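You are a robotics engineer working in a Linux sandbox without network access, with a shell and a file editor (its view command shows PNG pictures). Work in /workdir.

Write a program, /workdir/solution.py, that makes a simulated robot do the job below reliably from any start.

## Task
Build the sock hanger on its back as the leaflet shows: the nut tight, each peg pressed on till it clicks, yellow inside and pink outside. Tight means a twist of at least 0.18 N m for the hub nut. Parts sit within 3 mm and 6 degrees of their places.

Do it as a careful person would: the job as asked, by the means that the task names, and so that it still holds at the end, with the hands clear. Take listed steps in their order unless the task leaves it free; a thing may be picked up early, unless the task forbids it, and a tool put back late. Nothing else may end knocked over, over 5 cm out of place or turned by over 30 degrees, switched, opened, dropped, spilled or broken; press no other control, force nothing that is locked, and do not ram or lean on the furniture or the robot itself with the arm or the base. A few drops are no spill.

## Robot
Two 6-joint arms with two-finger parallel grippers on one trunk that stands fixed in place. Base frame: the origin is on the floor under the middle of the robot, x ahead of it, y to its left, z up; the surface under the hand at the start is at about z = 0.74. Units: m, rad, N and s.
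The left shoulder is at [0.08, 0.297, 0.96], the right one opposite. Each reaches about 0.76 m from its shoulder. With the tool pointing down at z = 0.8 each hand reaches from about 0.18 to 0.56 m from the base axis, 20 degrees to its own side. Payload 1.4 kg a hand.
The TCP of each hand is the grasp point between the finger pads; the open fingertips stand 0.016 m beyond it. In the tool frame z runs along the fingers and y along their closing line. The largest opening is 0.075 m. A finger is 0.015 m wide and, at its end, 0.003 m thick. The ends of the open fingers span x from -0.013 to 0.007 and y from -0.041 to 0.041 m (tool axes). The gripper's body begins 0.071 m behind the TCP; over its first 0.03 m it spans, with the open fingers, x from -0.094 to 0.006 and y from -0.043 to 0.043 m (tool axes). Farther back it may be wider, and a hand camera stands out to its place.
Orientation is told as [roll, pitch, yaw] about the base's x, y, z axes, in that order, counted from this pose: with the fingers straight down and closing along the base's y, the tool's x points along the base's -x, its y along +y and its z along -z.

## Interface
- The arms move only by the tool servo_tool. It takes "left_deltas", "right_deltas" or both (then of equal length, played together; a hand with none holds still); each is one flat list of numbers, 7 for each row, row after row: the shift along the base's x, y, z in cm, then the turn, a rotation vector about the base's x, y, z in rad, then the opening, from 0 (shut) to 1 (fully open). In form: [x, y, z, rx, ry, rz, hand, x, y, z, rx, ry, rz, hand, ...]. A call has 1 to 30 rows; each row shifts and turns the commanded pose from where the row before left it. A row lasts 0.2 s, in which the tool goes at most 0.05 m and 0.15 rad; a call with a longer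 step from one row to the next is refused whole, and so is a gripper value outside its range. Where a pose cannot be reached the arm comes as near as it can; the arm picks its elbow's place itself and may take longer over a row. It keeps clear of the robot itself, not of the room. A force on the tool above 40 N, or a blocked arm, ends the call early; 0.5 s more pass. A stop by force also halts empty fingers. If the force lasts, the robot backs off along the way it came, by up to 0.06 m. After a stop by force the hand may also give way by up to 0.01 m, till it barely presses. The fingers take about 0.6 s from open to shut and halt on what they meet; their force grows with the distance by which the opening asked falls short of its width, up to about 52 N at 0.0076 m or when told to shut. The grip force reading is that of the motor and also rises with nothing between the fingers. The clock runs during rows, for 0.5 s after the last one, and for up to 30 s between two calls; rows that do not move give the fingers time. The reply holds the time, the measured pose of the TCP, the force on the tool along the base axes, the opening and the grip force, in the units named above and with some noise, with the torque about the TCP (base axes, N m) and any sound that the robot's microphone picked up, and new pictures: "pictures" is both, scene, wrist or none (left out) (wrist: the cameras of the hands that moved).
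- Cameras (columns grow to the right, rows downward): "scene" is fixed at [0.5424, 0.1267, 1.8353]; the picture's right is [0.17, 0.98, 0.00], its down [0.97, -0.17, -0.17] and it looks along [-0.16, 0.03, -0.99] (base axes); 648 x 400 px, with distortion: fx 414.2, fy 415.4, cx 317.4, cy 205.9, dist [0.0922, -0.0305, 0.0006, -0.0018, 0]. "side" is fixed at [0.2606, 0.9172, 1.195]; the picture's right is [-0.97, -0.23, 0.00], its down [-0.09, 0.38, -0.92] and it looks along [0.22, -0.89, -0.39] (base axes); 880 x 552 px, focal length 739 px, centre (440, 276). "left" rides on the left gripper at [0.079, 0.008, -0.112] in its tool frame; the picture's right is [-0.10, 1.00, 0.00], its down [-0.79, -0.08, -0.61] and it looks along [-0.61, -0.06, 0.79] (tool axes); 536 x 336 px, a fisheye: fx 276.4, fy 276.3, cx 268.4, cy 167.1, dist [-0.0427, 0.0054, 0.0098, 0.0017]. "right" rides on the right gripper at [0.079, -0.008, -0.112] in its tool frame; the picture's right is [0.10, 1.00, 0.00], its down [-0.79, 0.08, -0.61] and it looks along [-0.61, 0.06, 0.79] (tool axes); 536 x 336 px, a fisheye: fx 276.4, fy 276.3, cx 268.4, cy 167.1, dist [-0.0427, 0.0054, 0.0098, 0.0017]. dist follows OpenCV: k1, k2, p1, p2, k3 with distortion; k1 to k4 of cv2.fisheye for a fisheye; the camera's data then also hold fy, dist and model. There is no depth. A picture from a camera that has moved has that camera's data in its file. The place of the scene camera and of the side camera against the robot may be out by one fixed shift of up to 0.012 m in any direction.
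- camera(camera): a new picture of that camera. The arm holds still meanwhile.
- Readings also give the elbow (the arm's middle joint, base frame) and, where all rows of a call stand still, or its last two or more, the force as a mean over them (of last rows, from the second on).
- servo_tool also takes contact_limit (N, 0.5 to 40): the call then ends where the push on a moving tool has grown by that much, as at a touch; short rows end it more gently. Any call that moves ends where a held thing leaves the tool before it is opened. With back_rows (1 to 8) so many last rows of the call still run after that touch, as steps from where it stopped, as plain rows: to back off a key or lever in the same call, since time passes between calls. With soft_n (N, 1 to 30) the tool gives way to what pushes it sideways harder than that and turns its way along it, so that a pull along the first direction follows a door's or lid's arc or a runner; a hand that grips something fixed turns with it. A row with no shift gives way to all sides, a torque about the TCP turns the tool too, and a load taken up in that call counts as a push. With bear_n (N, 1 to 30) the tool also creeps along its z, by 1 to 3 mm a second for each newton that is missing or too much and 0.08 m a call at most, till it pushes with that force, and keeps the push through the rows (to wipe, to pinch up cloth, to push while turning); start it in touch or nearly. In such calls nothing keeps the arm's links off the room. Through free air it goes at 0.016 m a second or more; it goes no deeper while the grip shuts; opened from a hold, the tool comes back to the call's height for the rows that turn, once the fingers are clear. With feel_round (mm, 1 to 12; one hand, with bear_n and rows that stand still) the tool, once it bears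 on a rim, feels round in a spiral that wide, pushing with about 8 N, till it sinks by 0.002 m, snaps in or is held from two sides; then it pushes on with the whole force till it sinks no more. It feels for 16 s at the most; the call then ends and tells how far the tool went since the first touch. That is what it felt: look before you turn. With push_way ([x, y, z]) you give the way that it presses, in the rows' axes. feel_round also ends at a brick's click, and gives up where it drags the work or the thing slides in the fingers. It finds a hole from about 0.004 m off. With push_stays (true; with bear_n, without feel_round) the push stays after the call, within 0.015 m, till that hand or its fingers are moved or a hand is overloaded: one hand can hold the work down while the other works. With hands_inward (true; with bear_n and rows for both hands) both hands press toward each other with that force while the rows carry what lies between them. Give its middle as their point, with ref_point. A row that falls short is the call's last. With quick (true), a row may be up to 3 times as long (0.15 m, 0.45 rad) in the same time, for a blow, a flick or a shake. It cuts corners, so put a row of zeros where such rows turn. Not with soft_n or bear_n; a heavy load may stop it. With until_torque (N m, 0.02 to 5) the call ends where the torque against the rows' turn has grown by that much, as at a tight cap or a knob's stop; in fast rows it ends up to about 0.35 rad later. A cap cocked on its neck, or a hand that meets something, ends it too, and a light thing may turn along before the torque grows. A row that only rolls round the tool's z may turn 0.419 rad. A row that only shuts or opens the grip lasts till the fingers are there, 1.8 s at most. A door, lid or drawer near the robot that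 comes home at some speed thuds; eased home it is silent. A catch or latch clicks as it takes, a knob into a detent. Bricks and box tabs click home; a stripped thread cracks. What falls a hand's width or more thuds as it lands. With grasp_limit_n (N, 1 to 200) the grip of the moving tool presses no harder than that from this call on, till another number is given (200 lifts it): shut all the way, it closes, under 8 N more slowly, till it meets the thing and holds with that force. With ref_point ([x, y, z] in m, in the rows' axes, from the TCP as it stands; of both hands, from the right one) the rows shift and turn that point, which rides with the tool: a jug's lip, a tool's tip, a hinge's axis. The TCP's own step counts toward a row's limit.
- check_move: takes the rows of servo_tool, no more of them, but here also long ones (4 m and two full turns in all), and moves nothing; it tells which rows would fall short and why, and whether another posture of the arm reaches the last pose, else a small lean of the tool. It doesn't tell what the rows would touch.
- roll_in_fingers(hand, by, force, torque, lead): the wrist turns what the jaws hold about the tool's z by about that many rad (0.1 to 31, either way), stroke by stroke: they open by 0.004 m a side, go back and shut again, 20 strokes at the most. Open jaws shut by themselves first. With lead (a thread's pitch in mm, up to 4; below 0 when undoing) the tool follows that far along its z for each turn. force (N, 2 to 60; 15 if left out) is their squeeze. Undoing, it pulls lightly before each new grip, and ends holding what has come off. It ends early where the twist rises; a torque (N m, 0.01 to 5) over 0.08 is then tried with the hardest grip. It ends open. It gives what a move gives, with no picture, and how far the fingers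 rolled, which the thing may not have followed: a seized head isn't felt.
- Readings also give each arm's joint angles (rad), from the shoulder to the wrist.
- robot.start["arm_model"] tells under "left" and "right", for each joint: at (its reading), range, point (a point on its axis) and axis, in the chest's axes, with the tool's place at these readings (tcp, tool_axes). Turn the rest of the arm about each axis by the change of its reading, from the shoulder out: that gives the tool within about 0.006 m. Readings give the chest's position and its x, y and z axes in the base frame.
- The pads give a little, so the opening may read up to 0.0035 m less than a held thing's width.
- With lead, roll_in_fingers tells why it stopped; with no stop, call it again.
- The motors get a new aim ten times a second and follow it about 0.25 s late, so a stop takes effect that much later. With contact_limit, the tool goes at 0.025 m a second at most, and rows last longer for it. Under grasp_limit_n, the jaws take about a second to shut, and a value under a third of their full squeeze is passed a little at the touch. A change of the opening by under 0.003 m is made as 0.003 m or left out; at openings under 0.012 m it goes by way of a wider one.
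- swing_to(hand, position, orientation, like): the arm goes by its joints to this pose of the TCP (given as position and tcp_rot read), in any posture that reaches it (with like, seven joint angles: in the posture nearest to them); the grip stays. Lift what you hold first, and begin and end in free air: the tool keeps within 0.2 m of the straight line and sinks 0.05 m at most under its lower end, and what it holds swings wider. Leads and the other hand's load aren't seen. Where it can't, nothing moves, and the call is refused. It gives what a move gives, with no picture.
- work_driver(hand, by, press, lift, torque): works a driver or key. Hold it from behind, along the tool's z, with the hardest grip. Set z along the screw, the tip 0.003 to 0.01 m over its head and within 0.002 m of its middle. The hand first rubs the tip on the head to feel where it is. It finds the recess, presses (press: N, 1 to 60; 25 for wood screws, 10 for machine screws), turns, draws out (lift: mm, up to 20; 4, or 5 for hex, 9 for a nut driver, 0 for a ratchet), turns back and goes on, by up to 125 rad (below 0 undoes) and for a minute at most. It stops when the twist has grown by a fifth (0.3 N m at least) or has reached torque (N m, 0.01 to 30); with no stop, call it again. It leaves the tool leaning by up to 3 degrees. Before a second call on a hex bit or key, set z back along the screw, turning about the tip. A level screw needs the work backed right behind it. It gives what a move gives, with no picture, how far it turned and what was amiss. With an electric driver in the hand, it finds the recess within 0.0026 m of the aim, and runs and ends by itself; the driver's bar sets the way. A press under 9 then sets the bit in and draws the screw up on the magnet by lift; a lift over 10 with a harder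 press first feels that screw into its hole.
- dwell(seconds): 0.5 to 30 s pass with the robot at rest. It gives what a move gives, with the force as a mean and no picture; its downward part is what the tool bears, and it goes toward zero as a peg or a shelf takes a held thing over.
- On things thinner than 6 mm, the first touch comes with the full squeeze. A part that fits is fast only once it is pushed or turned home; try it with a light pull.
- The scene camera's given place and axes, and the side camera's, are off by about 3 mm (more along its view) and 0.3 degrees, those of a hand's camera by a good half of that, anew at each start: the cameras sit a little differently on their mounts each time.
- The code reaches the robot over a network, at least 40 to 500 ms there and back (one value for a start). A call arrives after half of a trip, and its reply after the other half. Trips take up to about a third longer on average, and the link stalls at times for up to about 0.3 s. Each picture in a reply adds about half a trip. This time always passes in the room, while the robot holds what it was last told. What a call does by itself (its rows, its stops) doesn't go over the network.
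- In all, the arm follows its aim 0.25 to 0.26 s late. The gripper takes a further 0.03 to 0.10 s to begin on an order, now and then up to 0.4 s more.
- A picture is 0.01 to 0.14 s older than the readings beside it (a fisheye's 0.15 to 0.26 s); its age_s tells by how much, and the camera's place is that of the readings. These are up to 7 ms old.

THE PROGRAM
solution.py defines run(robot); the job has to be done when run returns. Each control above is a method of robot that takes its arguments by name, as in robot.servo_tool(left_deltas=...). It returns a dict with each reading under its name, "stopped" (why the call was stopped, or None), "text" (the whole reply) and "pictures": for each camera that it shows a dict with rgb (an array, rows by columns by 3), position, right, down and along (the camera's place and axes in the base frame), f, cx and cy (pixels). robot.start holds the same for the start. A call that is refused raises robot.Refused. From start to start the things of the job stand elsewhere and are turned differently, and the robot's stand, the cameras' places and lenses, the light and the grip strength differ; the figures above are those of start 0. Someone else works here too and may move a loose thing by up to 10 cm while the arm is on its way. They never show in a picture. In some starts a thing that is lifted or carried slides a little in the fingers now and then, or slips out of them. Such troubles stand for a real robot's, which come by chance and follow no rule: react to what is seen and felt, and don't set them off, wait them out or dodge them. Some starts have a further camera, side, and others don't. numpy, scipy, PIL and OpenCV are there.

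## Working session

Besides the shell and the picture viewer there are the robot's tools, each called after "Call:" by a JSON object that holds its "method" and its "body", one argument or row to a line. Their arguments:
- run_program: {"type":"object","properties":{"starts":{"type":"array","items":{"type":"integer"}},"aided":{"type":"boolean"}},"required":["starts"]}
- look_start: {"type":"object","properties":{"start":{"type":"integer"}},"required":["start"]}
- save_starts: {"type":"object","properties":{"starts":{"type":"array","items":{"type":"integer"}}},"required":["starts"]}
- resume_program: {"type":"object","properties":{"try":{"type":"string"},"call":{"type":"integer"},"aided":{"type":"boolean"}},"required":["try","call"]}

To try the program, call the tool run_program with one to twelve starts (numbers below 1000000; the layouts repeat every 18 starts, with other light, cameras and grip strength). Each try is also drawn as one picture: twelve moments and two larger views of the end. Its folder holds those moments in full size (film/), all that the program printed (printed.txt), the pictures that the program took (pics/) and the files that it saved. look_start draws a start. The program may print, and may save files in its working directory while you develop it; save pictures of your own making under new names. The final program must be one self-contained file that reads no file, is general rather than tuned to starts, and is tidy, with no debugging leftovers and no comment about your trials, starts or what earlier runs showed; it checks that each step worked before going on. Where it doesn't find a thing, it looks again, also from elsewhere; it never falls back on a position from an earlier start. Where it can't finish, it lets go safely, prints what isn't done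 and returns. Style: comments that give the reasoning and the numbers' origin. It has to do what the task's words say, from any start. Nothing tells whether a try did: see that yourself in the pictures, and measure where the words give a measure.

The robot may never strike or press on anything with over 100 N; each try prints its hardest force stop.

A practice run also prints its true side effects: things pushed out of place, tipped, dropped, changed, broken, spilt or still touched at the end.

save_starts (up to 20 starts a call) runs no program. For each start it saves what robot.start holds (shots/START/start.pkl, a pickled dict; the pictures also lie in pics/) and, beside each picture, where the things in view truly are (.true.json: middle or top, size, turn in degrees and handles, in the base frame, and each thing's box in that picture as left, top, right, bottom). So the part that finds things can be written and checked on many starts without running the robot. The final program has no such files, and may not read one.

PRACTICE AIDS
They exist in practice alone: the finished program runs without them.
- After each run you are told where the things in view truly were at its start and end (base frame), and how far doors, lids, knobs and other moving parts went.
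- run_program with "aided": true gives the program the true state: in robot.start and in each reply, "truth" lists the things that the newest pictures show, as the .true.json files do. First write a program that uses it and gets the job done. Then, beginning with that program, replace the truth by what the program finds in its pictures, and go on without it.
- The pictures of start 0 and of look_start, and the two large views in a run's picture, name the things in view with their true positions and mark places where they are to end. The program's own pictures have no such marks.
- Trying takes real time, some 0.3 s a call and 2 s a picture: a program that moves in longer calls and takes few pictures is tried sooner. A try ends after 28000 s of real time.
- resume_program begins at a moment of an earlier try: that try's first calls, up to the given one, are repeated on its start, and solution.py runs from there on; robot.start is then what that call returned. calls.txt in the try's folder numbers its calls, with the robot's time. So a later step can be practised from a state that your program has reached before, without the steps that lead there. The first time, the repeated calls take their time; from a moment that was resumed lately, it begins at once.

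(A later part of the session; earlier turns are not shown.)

```bash
cd /workdir; mkdir -p dev; cat > dev/base0.py <<'EOF'
import numpy as np, pickle, os, sys, time
from scipy.spatial.transform import Rotation as Rot
R0 = np.diag([-1., 1., -1.])
def rot_of(rpy): return Rot.from_euler('xyz', rpy).as_matrix() @ R0
def rpy_of(R): return Rot.from_matrix(R @ R0).as_euler('xyz')
LOG = []
class Hand:
    def __init__(s, robot, name):
        s.robot, s.name = robot, name
        s.take(robot.start)
        s.cp, s.cR, s.g = s.p.copy(), s.R.copy(), min(1, s.w / 0.075)
    def take(s, r):
        s.r = r
        s.p = np.array(r[s.name + '_position']); s.R = rot_of(r[s.name + '_tcp_rot'])
        s.f = np.array(r[s.name + '_wrist_force']); s.w = r[s.name + '_width']
    def rows(s, rows, tag='', **kw):
        r = s.robot.servo_tool(**{s.name + '_deltas': [float(x) for x in np.ravel(rows)]}, **kw)
        s.take(r)
        LOG.append(dict(tag=tag, hand=s.name, r=r, cp=s.cp.copy(), cR=s.cR.copy()))
        return r
    def go(s, p=None, R=None, g=None, step=0.03, rstep=0.12, hold=0, tag='', **kw):
        p = s.cp if p is None else np.array(p, float); R = s.cR if R is None else R
        g = s.g if g is None else g
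        d = p - s.cp; w = Rot.from_matrix(R @ s.cR.T).as_rotvec()
        n = int(max(1, np.ceil(np.linalg.norm(d) / step), np.ceil(np.linalg.norm(w) / rstep)))
        rows = [[*(d / n * 100), *(w / n), g]] * n + [[0] * 6 + [g]] * hold
        s.cp, s.cR, s.g = p.copy(), R.copy(), g
        while len(rows) > 30:
            s.rows(rows[:30]); rows = rows[30:]
        r = s.rows(rows, tag, **kw)
        print(tag, 't', r['t'], 'err mm', np.round((s.p - s.cp) * 1e3, 1), 'deg', np.round(np.degrees(Rot.from_matrix(s.R @ s.cR.T).as_rotvec()), 2), 'f', s.f, 'w', s.w, r['stopped'])
        return r
def dump():
    pickle.dump(LOG, open('log.pkl', 'wb'))
EOF
cat dev/base0.py > solution.py; cat >> solution.py <<'EOF'
def run(robot):
    print(os.getcwd(), [a for a in dir(robot) if not a.startswith('_')])
    L, Rr = Hand(robot, 'left'), Hand(robot, 'right')
    def view(h, tgt, rpy, tag, back=0.03):
        R = rot_of(rpy)
        p = np.array(tgt) - R[:, 2] * back + R[:, 0] * (-0.02)
        h.go(p, R, 1.0, hold=2, tag=tag, pictures='wrist')
    hub = [0.435, 0.118, 0.77]
    view(L, hub, [0, 0, 0], 'hub', 0.07)
    print(L.r['text'])
    view(L, hub, [0, 0, 0], 'hub', 0.045)
    view(L, hub, [0, 0.5, 0], 'hub', 0.06)
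    view(L, hub, [0, 0, 1.0], 'hub', 0.045)
    view(L, hub, [0, 0, -1.0], 'hub', 0.045)
    view(L, hub, [0, -0.5, 0], 'hub', 0.06)
    view(L, [0.424, 0.275, 0.80], [0, 0, 0], 'arm', 0.07)
    view(L, [0.424, 0.275, 0.77], [0, 0, 0], 'arm', 0.04)
    view(L, [0.424, 0.275, 0.77], [0, 0, 1.57], 'arm', 0.03)
    view(L, [0.424, 0.275, 0.85], [0, 0, 0], 'up', 0.03)
    view(L, [0.42, 0.415, 0.82], [0, 0, 0], 'peg', 0.03)
    view(L, [0.42, 0.415, 0.82], [0, -0.6, 0], 'peg', 0.04)
    view(L, [0.544, 0.386, 0.83], [0, 0, 0], 'nut', 0.04)
    view(L, [0.6, 0.386, 0.80], [0, -0.3, 0], 'disc', 0.04)
    L.go([0.35, 0.35, 0.98], rot_of([0, 0, 0]))
    view(Rr, [0.556, -0.16, 0.85], [0, 0, 0], 'hook', 0.04)
    view(Rr, [0.556, -0.16, 0.765], [0, 0, 0], 'hook', 0.04)
    Rr.go([0.45, -0.1, 0.95], rot_of([0, 0, 0]))
    L.go([0.5, 0.12, 0.95], rot_of([0, -0.5, 0]), hold=2, tag='leaflet', pictures='wrist')
    L.go([0.58, 0.12, 0.93], rot_of([0, -0.4, 0]), hold=2, tag='leaflet', pictures='wrist')
    dump()
EOF
```

```text
(no output)
```

Call:
{"method": "run_program", "body": {
  "starts": [0],
  "aided": true
}}

```text
start 0: the program ran to its end; ended at 49 s after 20 calls; force stops 0; side effects: none; picture: runs/003_start0/film.png
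truly, at the start (base frame, m): hanger hub middle [0.435, 0.118, 0.766], turned -95.0 degrees; hanger arm middle [0.343, 0.228, 0.759], turned 167.0 degrees; hanger arm middle [0.424, 0.275, 0.759], turned 0.0 degrees; hanger arm middle [0.402, -0.036, 0.759], turned 103.0 degrees; hanger arm middle [0.424, -0.125, 0.759], turned 0.0 degrees; hanger hook middle [0.556, -0.16, 0.755], turned 73.0 degrees; clamp disc middle [0.647, 0.386, 0.746], turned -11.0 degrees; hub nut middle [0.544, 0.386, 0.754], turned -84.0 degrees; yellow hanger peg middle [0.42, 0.385, 0.78], turned -90.0 degrees; yellow hanger peg middle [0.48, 0.445, 0.78], turned -90.0 degrees; yellow hanger peg middle [0.42, -0.185, 0.78], turned -90.0 degrees; yellow hanger peg middle [0.48, -0.245, 0.78], turned -90.0 degrees; pink hanger peg middle [0.48, 0.385, 0.78], turned -90.0 degrees; pink hanger peg middle [0.42, 0.445, 0.78], turned -90.0 degrees; pink hanger peg middle [0.48, -0.185, 0.78], turned -90.0 degrees; pink hanger peg middle [0.42, -0.245, 0.78], turned -90.0 degrees
truly, at the end (base frame, m): hanger hub middle [0.435, 0.118, 0.766], turned -95.0 degrees; hanger arm middle [0.343, 0.228, 0.759], turned 167.0 degrees; hanger arm middle [0.424, 0.275, 0.759], turned 0.0 degrees; hanger arm middle [0.402, -0.036, 0.759], turned 103.0 degrees; hanger arm middle [0.424, -0.125, 0.759], turned 0.0 degrees; hanger hook middle [0.556, -0.16, 0.755], turned 73.0 degrees; clamp disc middle [0.647, 0.386, 0.746], turned -11.0 degrees; hub nut middle [0.544, 0.386, 0.754], turned -84.0 degrees; yellow hanger peg middle [0.42, 0.385, 0.78], turned -90.0 degrees; yellow hanger peg middle [0.48, 0.445, 0.78], turned -90.0 degrees; yellow hanger peg middle [0.42, -0.185, 0.78], turned -90.0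 degrees; yellow hanger peg middle [0.48, -0.245, 0.78], turned -90.0 degrees; pink hanger peg middle [0.48, 0.385, 0.78], turned -90.0 degrees; pink hanger peg middle [0.42, 0.445, 0.78], turned -90.0 degrees; pink hanger peg middle [0.48, -0.185, 0.78], turned -90.0 degrees; pink hanger peg middle [0.42, -0.245, 0.78], turned -90.0 degrees
rque: [-0.05, -0.07, 0.0]
left_width: 0.0751
left_gripper_force: 0.1
left_joint angles: [0.389, 0.885, 0.0, 1.112, 1.131, 1.569, 0.386]
left_elbow: [0.2671, 0.2148, 1.1269]
right_position: [0.3029, -0.3846, 0.964]
right_tcp_rot: [0.0, 0.002, -0.004]
right_wrist_force: [-0.4, 0.1, 0.2]
right_mean force: [0.1, 0.32, 0.2]
right_torque: [-0.01, -0.01, 0.01]
right_width: 0.0751
right_gripper_force: 0.0
right_joint angles: [-0.286, 0.106, 0.0, 1.777, 1.26, 1.573, -0.283]
right_elbow: [0.1061, -0.3141, 1.2231]
left joints allow a turn about the tool's z of: [2.443, -1.571]
chest position: [-0.0002, 0.0, 0.9599]
chest axes: [[1.0, 0.0, 0.0], [0.0, 1.0, 0.0], [0.0, 0.0, 1.0]]
hub t 4.0 err mm [-1.1  2.5 -0. ] deg [-0.23 -0.4  -0.12] f [0.  0.2 1. ] w 0.0751 None
hub t 5.4 err mm [ 18.1 -11.6  -8.6] deg [ -3.3  -26.45   0.61] f [-11.3   3.8  -2. ] w 0.0751 None
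hub t 8.5 err mm [-18.9   2.4  -0.1] deg [14.84 -9.22 -0.13] f [ 3.4 -1.2 -0.5] w 0.0751 None
hub t 12.9 err mm [-16.6   1.    1.5] deg [-14.72  -9.64   0.3 ] f [-1.1  0.7 -0.9] w 0.0751 None
hub t 16.0 err mm [-18.8   2.1  -0.4] deg [ -0.09 -17.36  -0.07] f [ 1.6 -0.6 -0.9] w 0.0751 None
arm t 18.2 err mm [-17.    2.4   1. ] deg [ -0.21 -17.88   0.08] f [-1.9  0.2  0. ] w 0.0751 None
arm t 19.9 err mm [-18.4   1.6   1.2] deg [ -0.23 -17.82  -0.04] f [-0.1 -0.1  1.2] w 0.0751 None
arm t 23.7 err mm [-17.4  -0.6   1.4] deg [17.42 -0.44 -0.23] f [-1.6  0.   0.4] w 0.0751 None
up t 27.6 err mm [-17.6   1.9   1.1] deg [  0.21 -17.59   0.31] f [ 1.1  0.3 -0.3] w 0.0751 None
peg t 29.6 err mm [-18.4   2.5   0.6] deg [  0.15 -17.47   0.24] f [-1.3  0.1  0.2] w 0.0751 None
peg t 31.7 err mm [-17.6   1.6   1.5] deg [ -0.21 -17.53  -0.2 ] f [ 0.4 -1.   0. ] w 0.0751 None
nut t 34.0 err mm [-16.4   2.9   1. ] deg [ -0.11 -17.88  -0.02] f [-4.8 -0.5 -0.9] w 0.0751 None
disc t 35.6 err mm [-18.2   2.1   0.8] deg [ -0.1  -17.19  -0.05] f [2.6 0.3 0.1] w 0.0751 None
 t 38.2 err mm [-17.7   2.4  -0.6] deg [ -0.11 -17.59   0.37] f [-1.8 -0.5 -1.5] w 0.0751 None
hook t 40.8 err mm [-75.7 -61.8  23.7] deg [ 0.   -0.23  0.06] f [-6.8 -0.5 -1.8] w 0.0751 None
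hook t 42.5 err mm [-76.  -62.3  20.7] deg [0. 0. 0.] f [2.  0.1 0. ] w 0.0751 None
 t 44.5 err mm [-75.  -62.3  18.6] deg [ 0.11 -0.11  0.  ] f [4.4 0.7 0.4] w 0.0751 None
leaflet t 47.5 err mm [-17.4   0.3   1.9] deg [ -0.21 -17.53  -0.31] f [-0.9  0.3 -0.4] w 0.0751 None
leaflet t 49.2 err mm [-15.7   1.5   1.1] deg [ -0.26 -18.11   0.3 ] f [-2.9  2.3 -1.5] w 0.0751 None
```

```bash
cd /workdir; ls runs/003_start0 runs/003_start0/pics | head -80; head -30 runs/003_start0/printed.txt; cat runs/003_start0/calls.txt | cut -c1-250 | head; python3 -c "
import pickle
L=pickle.load(open('runs/003_start0/log.pkl','rb'))
print(L[2]['r']['text']); print(L[2]['r'].keys()); print(L[15]['r']['text'][:900])
"
```

```text
runs/003_start0:
calls.txt
film
film.png
log.pkl
pics
printed.txt
solution.py

runs/003_start0/pics:
000_left.json
000_left.png
000_right.json
000_right.png
000_scene.json
000_scene.png
000_side.json
000_side.png
001_left.json
001_left.png
002_left.json
002_left.png
003_left.json
003_left.png
005_left.json
005_left.png
006_left.json
006_left.png
008_left.json
008_left.png
009_left.json
009_left.png
011_left.json
011_left.png
012_left.json
012_left.png
014_left.json
014_left.png
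015_left.json
015_left.png
017_left.json
017_left.png
018_left.json
018_left.png
019_left.json
019_left.png
022_right.json
022_right.png
024_right.json
024_right.png
026_left.json
026_left.png
028_left.json
028_left.png
/workdir/runs/003_start0 ['Refused', 'start']
hub t 2.8 err mm [ 0.5  1.2 -0. ] deg [-0.4  -0.69 -0.17] f [-3.6  1.7  0. ] w 0.0751 None
t: 2.8
left_position: [0.4555, 0.1192, 0.84]
left_tcp_rot: [-0.007, -0.012, -0.003]
left_wrist_force: [-3.6, 1.7, 0.0]
left_mean force: [-3.07, 1.65, -0.05]
left_torque: [-0.05, -0.07, 0.0]
left_width: 0.0751
left_gripper_force: 0.1
left_joint angles: [0.389, 0.885, 0.0, 1.112, 1.131, 1.569, 0.386]
left_elbow: [0.2671, 0.2148, 1.1269]
right_position: [0.3029, -0.3846, 0.964]
right_tcp_rot: [0.0, 0.002, -0.004]
right_wrist_force: [-0.4, 0.1, 0.2]
right_mean force: [0.1, 0.32, 0.2]
right_torque: [-0.01, -0.01, 0.01]
right_width: 0.0751
right_gripper_force: 0.0
right_joint angles: [-0.286, 0.106, 0.0, 1.777, 1.26, 1.573, -0.283]
right_elbow: [0.1061, -0.3141, 1.2231]
left joints allow a turn about the tool's z of: [2.443, -1.571]
chest position: [-0.0002, 0.0, 0.9599]
chest axes: [[1.0, 0.0, 0.0], [0.0, 1.0, 0.0], [0.0, 0.0, 1.0]]
hub t 4.0 err mm [-1.1  2.5 -0. ] deg [-0.23 -0.4  -0.12] f [0.  0.2 1. ] w 0.0751 None
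hub t 5.4 err mm [ 18.1 -11.6  -8.6] deg [ -3.3  -26.45   0.61] f [-11.3   3.8  -2. ] w 0.0751 None
hub t 8.5 err mm [-18.9   2.4  -0.1] deg [14.84 -9.22 -0.13] f [ 3.4 -1.2 -0.5] w 0.0751 None
hub t 12.9 err mm [-16.6   1.    1.5] deg [-14.72  -9.64   0.3 ] f [-1.1  0.7 -0.9] w 0.0751 None
hub t 16.0 err mm [-18.8   2.1  -0.4] deg [ -0.09 -17.36  -0.07] f [ 1.6 -0.6 -0.9] w 0.0751 None
arm t 18.2 err mm [-17.    2.4   1. ] deg [ -0.21 -17.88   0.08] f [-1.9  0.2  0. ] w 0.0751 None
1 2.8 s servo_tool
2 4.0 s servo_tool
3 5.4 s servo_tool
4 8.5 s servo_tool
5 12.9 s servo_tool
6 16.0 s servo_tool
7 18.2 s servo_tool
8 19.9 s servo_tool
9 23.7 s servo_tool
10 27.6 s servo_tool
t: 5.4
left_position: [0.4994, 0.1064, 0.8045]
left_tcp_rot: [-0.058, 0.038, -0.005]
left_wrist_force: [-11.3, 3.8, -2.0]
left_torque: [-0.36, -0.96, 0.04]
left_width: 0.0751
left_gripper_force: 0.0
left_joint angles: [0.36, 1.269, 0.0, 0.525, 1.363, 1.503, 0.356]
left_elbow: [0.3151, 0.2038, 1.0392]
left hand out of reach, approached as far as the arm can: row 3 (row 3: joint 4 at its end (1 is at the shoulder); short by 0.007 m and 0.105 rad)
right_position: [0.3029, -0.3846, 0.964]
right_tcp_rot: [0.0, 0.002, -0.004]
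right_wrist_force: [-0.3, -0.2, 0.1]
right_torque: [-0.03, 0.0, -0.01]
right_width: 0.0751
right_gripper_force: 0.1
right_joint angles: [-0.286, 0.106, 0.0, 1.777, 1.26, 1.573, -0.283]
right_elbow: [0.1061, -0.3141, 1.2231]
left joints allow a turn about the tool's z of: [0.175, -1.745]
chest position: [-0.0002, 0.0, 0.9599]
chest axes: [[1.0, 0.0, 0.0], [0.0, 1.0, 0.0], [0.0, 0.0, 1.0]]
dict_keys(['stopped', 'text', 't', 'left_position', 'left_tcp_rot', 'left_wrist_force', 'left_torque', 'left_width', 'left_gripper_force', 'left_joint angles', 'left_elbow', 'left hand out of reach, approached as far as the arm can', 'right_position', 'right_tcp_rot', 'right_wrist_force', 'right_torque', 'right_width', 'right_gripper_force', 'right_joint angles', 'right_elbow', "left joints allow a turn about the tool's z of", 'chest position', 'chest axes', 'truth', 'pictures'])
t: 40.8
left_position: [0.3323, 0.3524, 0.9795]
left_tcp_rot: [-0.003, -0.307, 0.007]
left_wrist_force: [-0.1, -0.7, 0.2]
left_torque: [0.0, -0.01, -0.01]
left_width: 0.0751
left_gripper_force: 0.0
left_joint angles: [-0.197, -0.094, 0.0, 1.909, 1.026, 1.51, -0.182]
left_elbow: [0.0551, 0.2992, 1.2229]
right_position: [0.5003, -0.2218, 0.9137]
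right_tcp_rot: [0.0, -0.004, 0.001]
right_wrist_force: [-6.8, -0.5, -1.8]
right_torque: [0.0, -0.01, 0.0]
right_width: 0.0751
right_gripper_force: 0.1
right_joint angles: [0.161, 1.007, 0.0, 0.59, 1.539, 1.571, 0.159]
right_elbow: [0.3, -0.2611, 1.1009]
right hand out of reach, approached as far as the arm can: row 10 (row 10: joint 4 at its end (1 is at the shoulder); short by 0.018 m and 0.0 rad)
right joints allow a turn about the tool's z of: [1.92, -2.269]
chest position: [-0.0002, 0.0, 0.9599]
chest axes: [[1.0, 0.0, 0.0], [0.0, 1.0, 0.0], [0
```

```bash
cd /workdir; cat > dev/mont.py <<'EOF'
import sys
from PIL import Image, ImageDraw
def mont(files, out, cols=3, scale=1, crop=None):
    ims=[Image.open(f).convert('RGB') for f in files]
    if crop: ims=[i.crop(crop) for i in ims]
    ims=[i.resize((int(i.width*scale),int(i.height*scale)),Image.LANCZOS) for i in ims]
    w=max(i.width for i in ims); h=max(i.height for i in ims)
    W=Image.new('RGB',(w*min(cols,len(ims)),h*((len(ims)+cols-1)//cols)))
    for k,i in enumerate(ims):
        ImageDraw.Draw(i).text((2,2),str(files[k]).split('/')[-1],fill=(255,255,0))
        W.paste(i,((k%cols)*w,(k//cols)*h))
    W.save(out)
if __name__=='__main__':
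    import argparse
    a=argparse.ArgumentParser(); a.add_argument('files',nargs='+'); a.add_argument('-o',default='v/a.png'); a.add_argument('-c',type=int,default=3); a.add_argument('-s',type=float,default=1); a.add_argument('-k',default=None)
    a=a.parse_args(); mont(a.files,a.o,a.c,a.s,tuple(map(int,a.k.split(','))) if a.k else None)
EOF
python3 dev/mont.py runs/003_start0/pics/0{01,02,05,06,08,09,11,12,15,17,18,19,24,26,28}_*.png -o v/a.png
```

```text
(no output)
```

View /workdir/v/a.png

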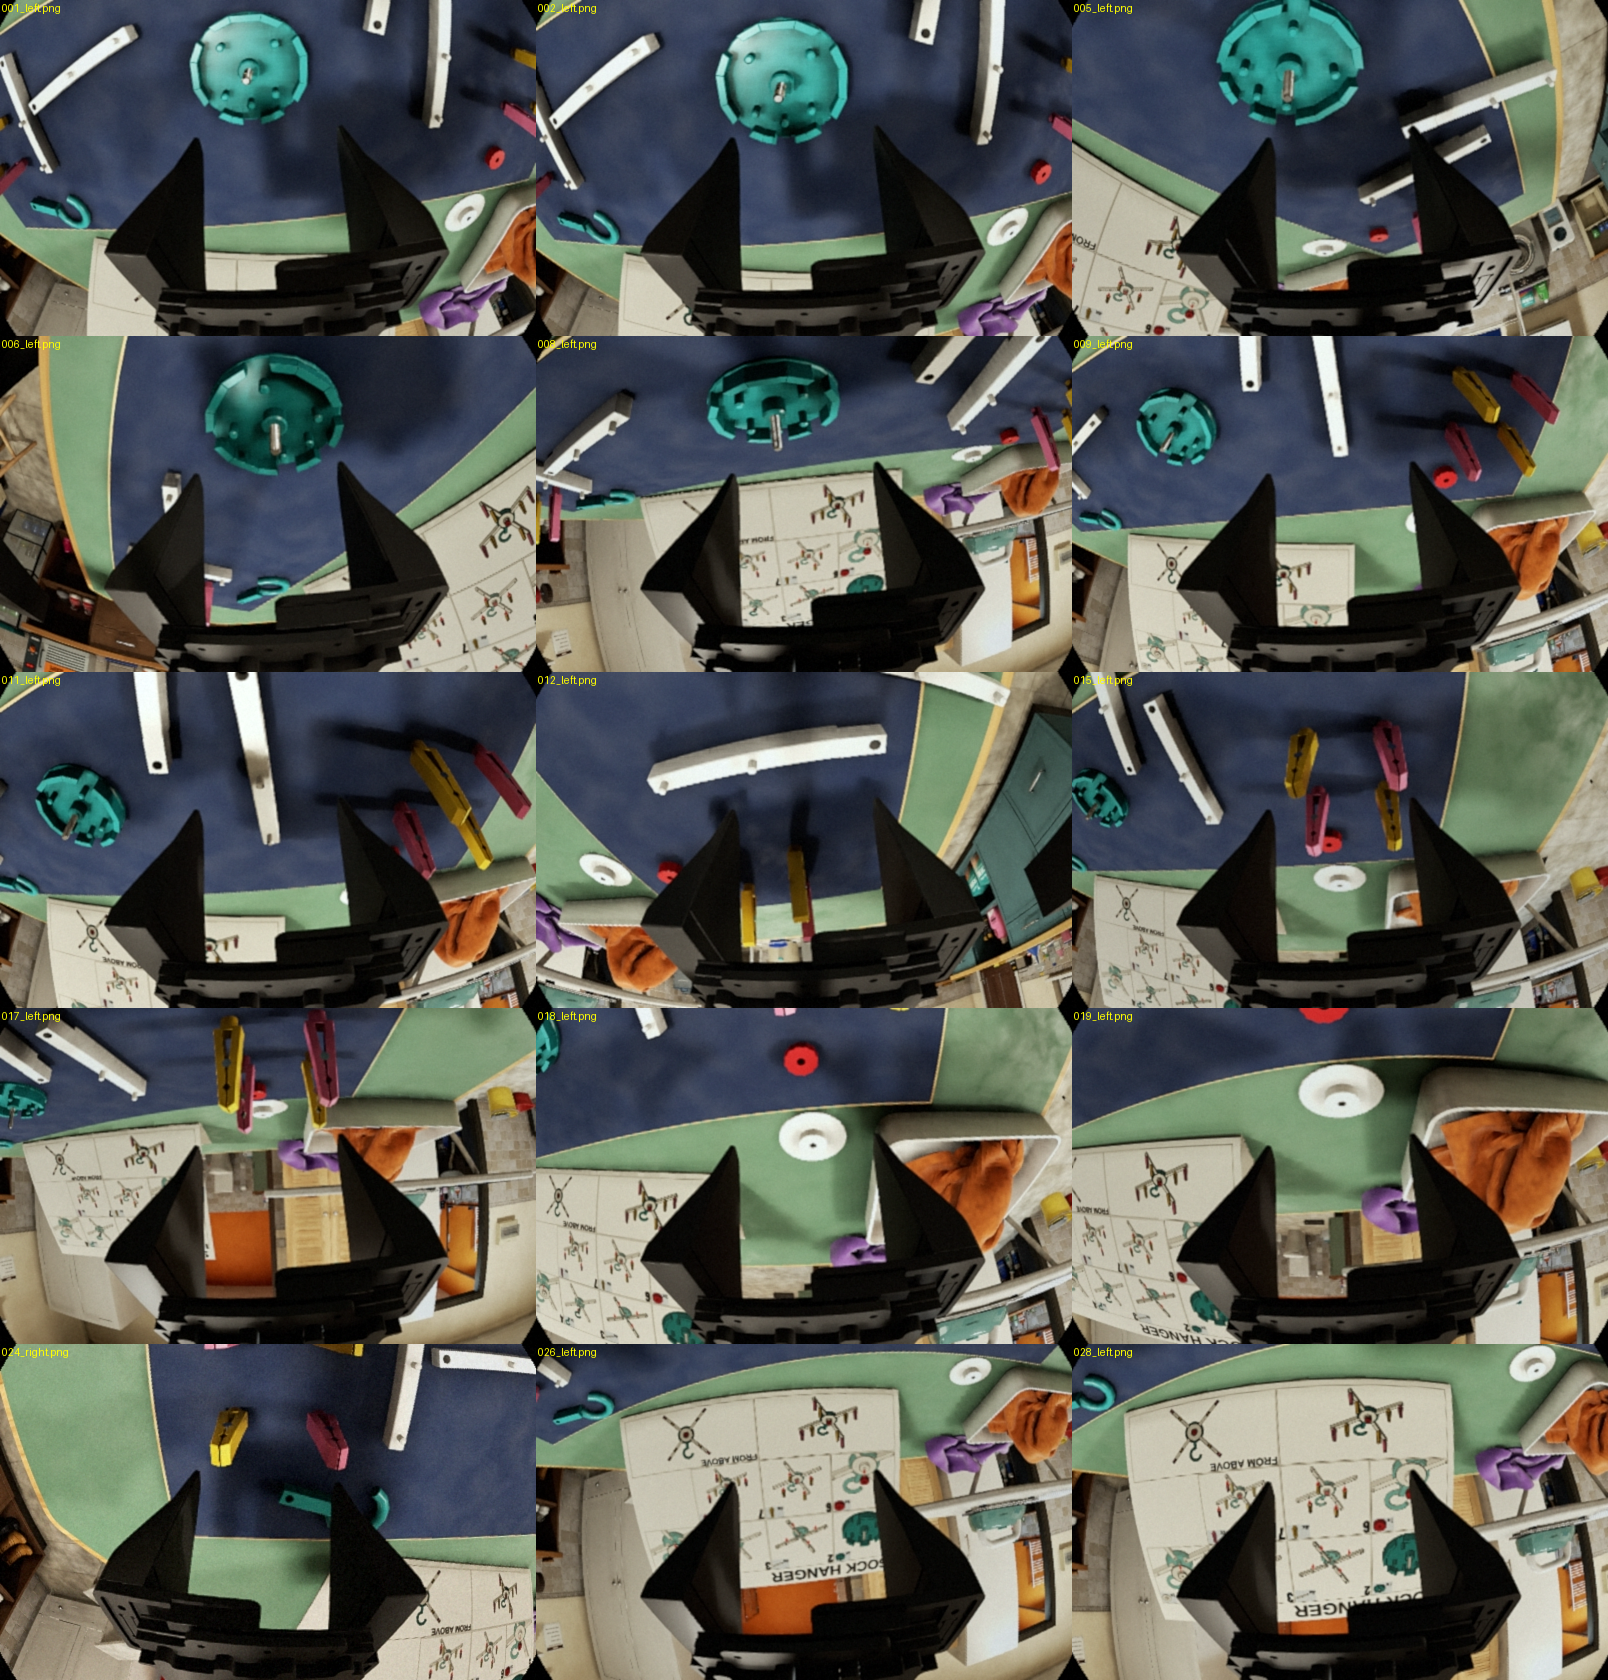

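```bash
cd /workdir; python3 -c "
from PIL import Image
P='runs/003_start0/pics/'
cs=[('002_left',(165,0,325,160)),('005_left',(140,0,300,160)),('006_left',(195,0,355,160)),('008_left',(160,0,320,160)),('017_left',(195,0,355,160)),('015_left',(195,35,355,195))]
W=Image.new('RGB',(1680,1120))
for k,(f,c) in enumerate(cs):
    W.paste(Image.open(P+f+'.png').crop(c).resize((560,560),Image.BICUBIC),((k%3)*560,(k//3)*560))
W.save('v/a.png')
"
```

```text
(no output)
```

View /workdir/v/a.png

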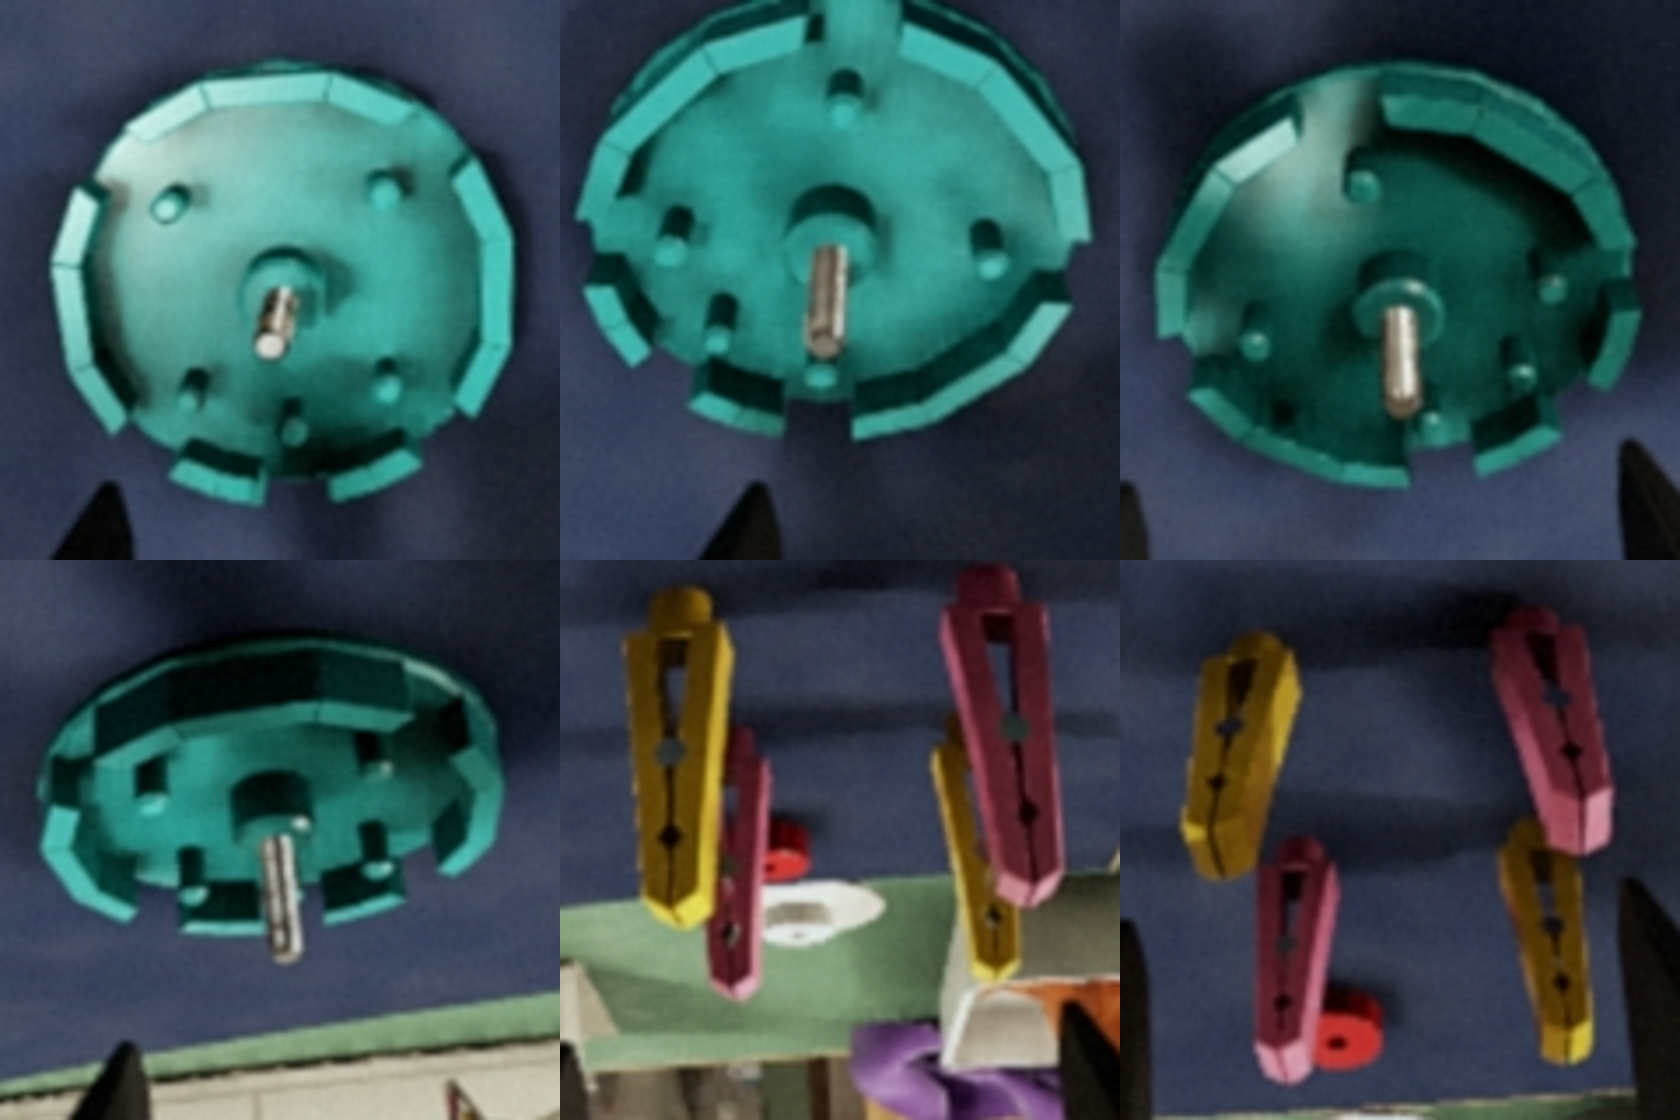

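```bash
cd /workdir; cat > dev/kin.py <<'EOF'
import numpy as np
from scipy.spatial.transform import Rotation as Rot
R0 = np.diag([-1., 1., -1.])
def rot_of(rpy): return Rot.from_euler('xyz', rpy).as_matrix() @ R0
def rpy_of(R): return Rot.from_matrix(R @ R0).as_euler('xyz')
def expm(w): return Rot.from_rotvec(w).as_matrix()
def logm(R): return Rot.from_matrix(R).as_rotvec()
def mk(R, p):
    T = np.eye(4); T[:3, :3] = R; T[:3, 3] = p; return T
IDX = [0, 1, 3, 4, 5, 6]
class Kin:
    def __init__(s, m, chest):
        s.at = np.array(m['at'])[IDX]; s.rng = np.array(m['range'])[IDX]
        s.pt = np.array(m['point'])[IDX] + chest; s.ax = np.array(m['axis'])[IDX]
        s.ax /= np.linalg.norm(s.ax, axis=1)[:, None]
        s.T0 = mk(Rot.from_matrix(np.array(m['tool_axes']).T).as_matrix(), np.array(m['tcp']) + chest)
    def chain(s, q):
        T = np.eye(4); ax = []; pt = []
        for i in range(6):
            ax.append(T[:3, :3] @ s.ax[i]); pt.append(T[:3, :3] @ s.pt[i] + T[:3, 3])
            R = expm(s.ax[i] * (q[i] - s.at[i])); T = T @ mk(R, s.pt[i] - R @ s.pt[i])
        return T @ s.T0, np.array(ax), np.array(pt)
    def fk(s, q): return s.chain(q)[0]
    def ik(s, T, q):
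        q = np.array(q, float)
        for _ in range(60):
            F, ax, pt = s.chain(q)
            e = np.r_[T[:3, 3] - F[:3, 3], 0.2 * logm(T[:3, :3] @ F[:3, :3].T)]
            if np.linalg.norm(e) < 1e-5: break
            J = np.c_[np.cross(ax, F[:3, 3] - pt), 0.2 * ax].T
            dq = np.linalg.solve(J.T @ J + 1e-5 * np.eye(6), J.T @ e)
            q += dq * min(1, 0.4 / np.abs(dq).max())
        return q, np.linalg.norm(e), np.min(np.minimum(q - s.rng[:, 0], s.rng[:, 1] - q))
EOF
python3 - <<'EOF'
import sys; sys.path.insert(0,'/workdir/dev')
from kin import *
import pickle
np.set_printoptions(precision=4,suppress=True,linewidth=160)
s=pickle.load(open('/workdir/shots/0/start.pkl','rb'))
L=pickle.load(open('/workdir/runs/003_start0/log.pkl','rb'))
K={h:Kin(s['arm_model'][h],np.array(s['chest position'])) for h in ('left','right')}
for l in L[:20:2]:
    h=l['hand']; r=l['r']; T=K[h].fk(np.array(r[h+'_joint angles'])[IDX])
    c=r['pictures'].get(h)
    R=rot_of(r[h+'_tcp_rot']); p=np.array(r[h+'_position'])
    print((T[:3,3]-p)*1e3, np.degrees(logm(T[:3,:3]@R.T)), None if c is None else (R.T@(c['position']-p), R.T@c['along'], R.T@c['right']))
for h in K:
    T,ax,pt=K[h].chain([0,0,np.pi/2,np.pi/2,np.pi/2,0]); print(h,T,ax,pt,sep='\n')
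# reach with the tool down / tilted outward
for z in (0.755,0.78,0.82,0.86,0.9):
  out=[]
  for pitch in (0,-0.1,-0.2,-0.35,-0.5):
    q=K['left'].at; best=0
    for r in np.arange(0.25,0.75,0.005):
        q,e,m=K['left'].ik(mk(rot_of([0,pitch,0]),[0.06+r,0.3,z]),q)
        if e<1e-4 and m>0.03: best=r
    out.append(round(best,3))
  print(z,out)
EOF
```

```text
[ 0.0976  0.307  -0.3922] [0.0078 0.0038 0.0007] (array([ 0.0794,  0.0081, -0.112 ]), array([-0.6089, -0.0597,  0.791 ]), array([-0.0989,  0.995 , -0.001 ]))
[-0.4096 -0.134  -0.1155] [-0.0156  0.0026  0.0234] (array([ 0.0798,  0.0082, -0.1121]), array([-0.6084, -0.0588,  0.7915]), array([-0.0979,  0.9952, -0.0013]))
[-0.4481  0.5257 -0.4089] [0.0266 0.0458 0.0378] (array([ 0.0797,  0.0075, -0.1124]), array([-0.6087, -0.0601,  0.7911]), array([-0.0973,  0.9953,  0.0008]))
[-0.3235  0.2737 -0.3255] [ 0.0628  0.0556 -0.0397] (array([ 0.0796,  0.0083, -0.1123]), array([-0.6077, -0.0594,  0.7919]), array([-0.0982,  0.9951, -0.0007]))
[0.4604 0.0385 0.3467] [-0.0579 -0.1426  0.0828] (array([ 0.0785,  0.0082, -0.1121]), array([-0.6098, -0.0595,  0.7903]), array([-0.098 ,  0.9952, -0.0008]))
[ 0.2547 -0.0848  0.0297] [ 0.053  -0.058  -0.0333] (array([ 0.0794,  0.0082, -0.1123]), array([-0.6082, -0.0597,  0.7915]), array([-0.0984,  0.9951, -0.0007]))
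[-0.0083 -0.6394 -0.1362] [ 0.0186 -0.0491 -0.0357] (array([ 0.0797,  0.0079, -0.1124]), array([-0.6086, -0.059 ,  0.7912]), array([-0.0979,  0.9952, -0.0011]))
[-0.0977 -0.2328 -0.1367] [-0.0405  0.0267 -0.0506] None
[-0.1411 -0.114  -0.203 ] [-0.0057 -0.0414 -0.0023] (array([ 0.0782, -0.0084, -0.1109]), array([-0.6084,  0.0602,  0.7914]), array([ 0.0969,  0.9953, -0.0011]))
[-0.0835  0.1482 -0.2736] [-0.0041  0.0257  0.0211] (array([ 0.0795,  0.0082, -0.1127]), array([-0.6077, -0.0607,  0.7918]), array([-0.0994,  0.995 , -0.0001]))
left
[[-1.      0.      0.      0.2808]
 [ 0.      1.     -0.0001  0.3   ]
 [-0.     -0.0001 -1.      1.0436]
 [ 0.      0.      0.      1.    ]]
[[ 0.      0.     -1.    ]
 [ 0.0001  1.      0.    ]
 [ 0.0001  1.     -0.    ]
 [ 0.0001  1.     -0.    ]
 [ 1.     -0.0001 -0.    ]
 [-0.      0.0001  1.    ]]
[[0.0598 0.3    0.919 ]
 [0.0798 0.2999 0.9599]
 [0.0799 0.3    1.2239]
 [0.3248 0.2999 1.2839]
 [0.3643 0.3    1.2099]
 [0.3248 0.3    1.1746]]
right
[[-1.      0.      0.0001  0.2808]
 [ 0.      1.     -0.     -0.3   ]
 [-0.0001 -0.     -1.      1.0436]
 [ 0.      0.      0.      1.    ]]
[[ 0.      0.      1.    ]
 [ 0.      1.      0.    ]
 [ 0.      1.     -0.    ]
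 [ 0.      1.     -0.    ]
 [-1.      0.     -0.0001]
 [ 0.0001 -0.     -1.    ]]
[[ 0.0598 -0.3     0.919 ]
 [ 0.0798 -0.3     0.9599]
 [ 0.0798 -0.3     1.2239]
 [ 0.3248 -0.3     1.2839]
 [ 0.3643 -0.3     1.2099]
 [ 0.3248 -0.3     1.1746]]
0.755 [np.float64(0.49), np.float64(0.51), np.float64(0.535), np.float64(0.575), np.float64(0.61)]
0.78 [np.float64(0.485), np.float64(0.51), np.float64(0.535), np.float64(0.57), np.float64(0.61)]
0.82 [np.float64(0.48), np.float64(0.505), np.float64(0.53), np.float64(0.565), np.float64(0.6)]
0.86 [np.float64(0.465), np.float64(0.495), np.float64(0.52), np.float64(0.555), np.float64(0.595)]
0.9 [np.float64(0.45), np.float64(0.48), np.float64(0.505), np.float64(0.54), np.float64(0.58)]
```

```bash
cd /workdir; cat > dev/cam.py <<'EOF'
import numpy as np, cv2
from kin import *
class Cam:
    def __init__(s, d):
        s.rgb = d.get('rgb'); s.f = np.array([d['f'], d.get('fy', d['f'])]); s.c = np.array([d['cx'], d['cy']])
        s.dist = np.array(d.get('dist', [0] * 5), float); s.fish = d.get('model') == 'fisheye'
        s.T = mk(Rot.from_matrix(np.c_[d['right'], d['down'], d['along']]).as_matrix(), d['position'])
    def proj_c(s, P):
        x, y, z = P[..., 0], P[..., 1], P[..., 2]; k = s.dist
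        if s.fish:
            r = np.hypot(x, y) + 1e-12; t = np.arctan2(r, z); t2 = t * t
            g = t * (1 + t2 * (k[0] + t2 * (k[1] + t2 * (k[2] + t2 * k[3])))) / r
            u, v = x * g, y * g
        else:
            x, y = x / z, y / z; r2 = x * x + y * y; g = 1 + r2 * (k[0] + r2 * (k[1] + r2 * k[4]))
            u = x * g + 2 * k[2] * x * y + k[3] * (r2 + 2 * x * x); v = y * g + k[2] * (r2 + 2 * y * y) + 2 * k[3] * x * y
        return np.stack([u, v], -1) * s.f + s.c
    def proj(s, P, T=None):
        T = s.T if T is None else T
        return s.proj_c((np.asarray(P) - T[:3, 3]) @ T[:3, :3])
    def ray_c(s, uv):
        m = (np.asarray(uv, float) - s.c) / s.f; k = s.dist
        if s.fish:
            d = np.linalg.norm(m, axis=-1) + 1e-12; t = d.copy()
            for _ in range(8):
                t2 = t * t; t = d / (1 + t2 * (k[0] + t2 * (k[1] + t2 * (k[2] + t2 * k[3]))))
            return np.concatenate([m * (np.sin(t) / d)[..., None], np.cos(t)[..., None]], -1)
        p = m.copy()
        for _ in range(10):
            p = p + m - (s.proj_c(np.concatenate([p, np.ones_like(p[..., :1])], -1)) - s.c) / s.f
        p = np.concatenate([p, np.ones_like(p[..., :1])], -1)
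        return p / np.linalg.norm(p, axis=-1, keepdims=True)
    def ray(s, uv): return s.ray_c(uv) @ s.T[:3, :3].T
    def on_z(s, uv, z):
        d = s.ray(uv); o = s.T[:3, 3]
        return o + d * ((z - o[2]) / d[..., 2])[..., None]
def tri(cams, uvs):
    A = np.zeros((3, 3)); b = np.zeros(3)
    for c, uv in zip(cams, uvs):
        d = c.ray(np.array(uv, float)); M = np.eye(3) - np.outer(d, d); A += M; b += M @ c.T[:3, 3]
    return np.linalg.solve(A, b)
EOF
python3 - <<'EOF'
import sys; sys.path.insert(0,'/workdir/dev')
from cam import *
import pickle
np.set_printoptions(precision=4,suppress=True,linewidth=160)
s=pickle.load(open('/workdir/shots/0/start.pkl','rb'))
sc,sd=Cam(s['pictures']['scene']),Cam(s['pictures']['side'])
print(tri([sc,sd],[(387,325),(204,386)]),tri([sc,sd],[(219,326),(377,259)]))
print('from above',tri([sc,sd],[(259,337),(329.5,257)]),'iso',tri([sc,sd],[(344,337),(244,311)]),'hub',tri([sc,sd],[(371,392),(142,199)]))
print(sc.on_z(np.array([(137,223),(444,171),(468,274),(147,332)]),0.747))
print(sc.on_z(np.array([(78,203),(505,134),(62,215),(70,340)]),0.74))
# top view montage of all layouts
import cv2
tiles=[]
for i in range(18):
    s=pickle.load(open(f'/workdir/shots/{i}/start.pkl','rb')); c=Cam(s['pictures']['scene'])
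    xs=np.arange(0.76,0.10,-0.002); ys=np.arange(0.6,-0.6,-0.002)
    P=np.stack([*np.meshgrid(xs,ys,indexing='ij'),np.full((len(xs),len(ys)),0.75)],-1)
    uv=c.proj(P).astype(np.float32)
    t=cv2.remap(c.rgb,uv[...,0],uv[...,1],cv2.INTER_CUBIC)
    cv2.putText(t,str(i),(5,20),0,0.7,(255,0,0),2)
    for sg in (1,-1): cv2.circle(t,(int((0.6-sg*0.3)/0.002),int((0.76-0.06)/0.002)),int(0.485/0.002),(255,255,0),1)
    tiles.append(t)
W=np.vstack([np.hstack(tiles[k*3:k*3+3]) for k in range(6)])
cv2.imwrite('/workdir/v/tops.png',W[...,::-1])
EOF
```

```text
[0.691  0.2781 0.7494] [ 0.6198 -0.137   0.7494]
from above [ 0.6596 -0.0366  0.7881] iso [0.695  0.1648 0.7901] hub [0.7879 0.1954 0.9382]
[[ 0.3264 -0.3114  0.747 ]
 [ 0.3282  0.5089  0.747 ]
 [ 0.6031  0.508   0.747 ]
 [ 0.6016 -0.3124  0.747 ]]
[[ 0.2465 -0.4555  0.74  ]
 [ 0.2552  0.6939  0.74  ]
 [ 0.2712 -0.4969  0.74  ]
 [ 0.5853 -0.4976  0.74  ]]
```

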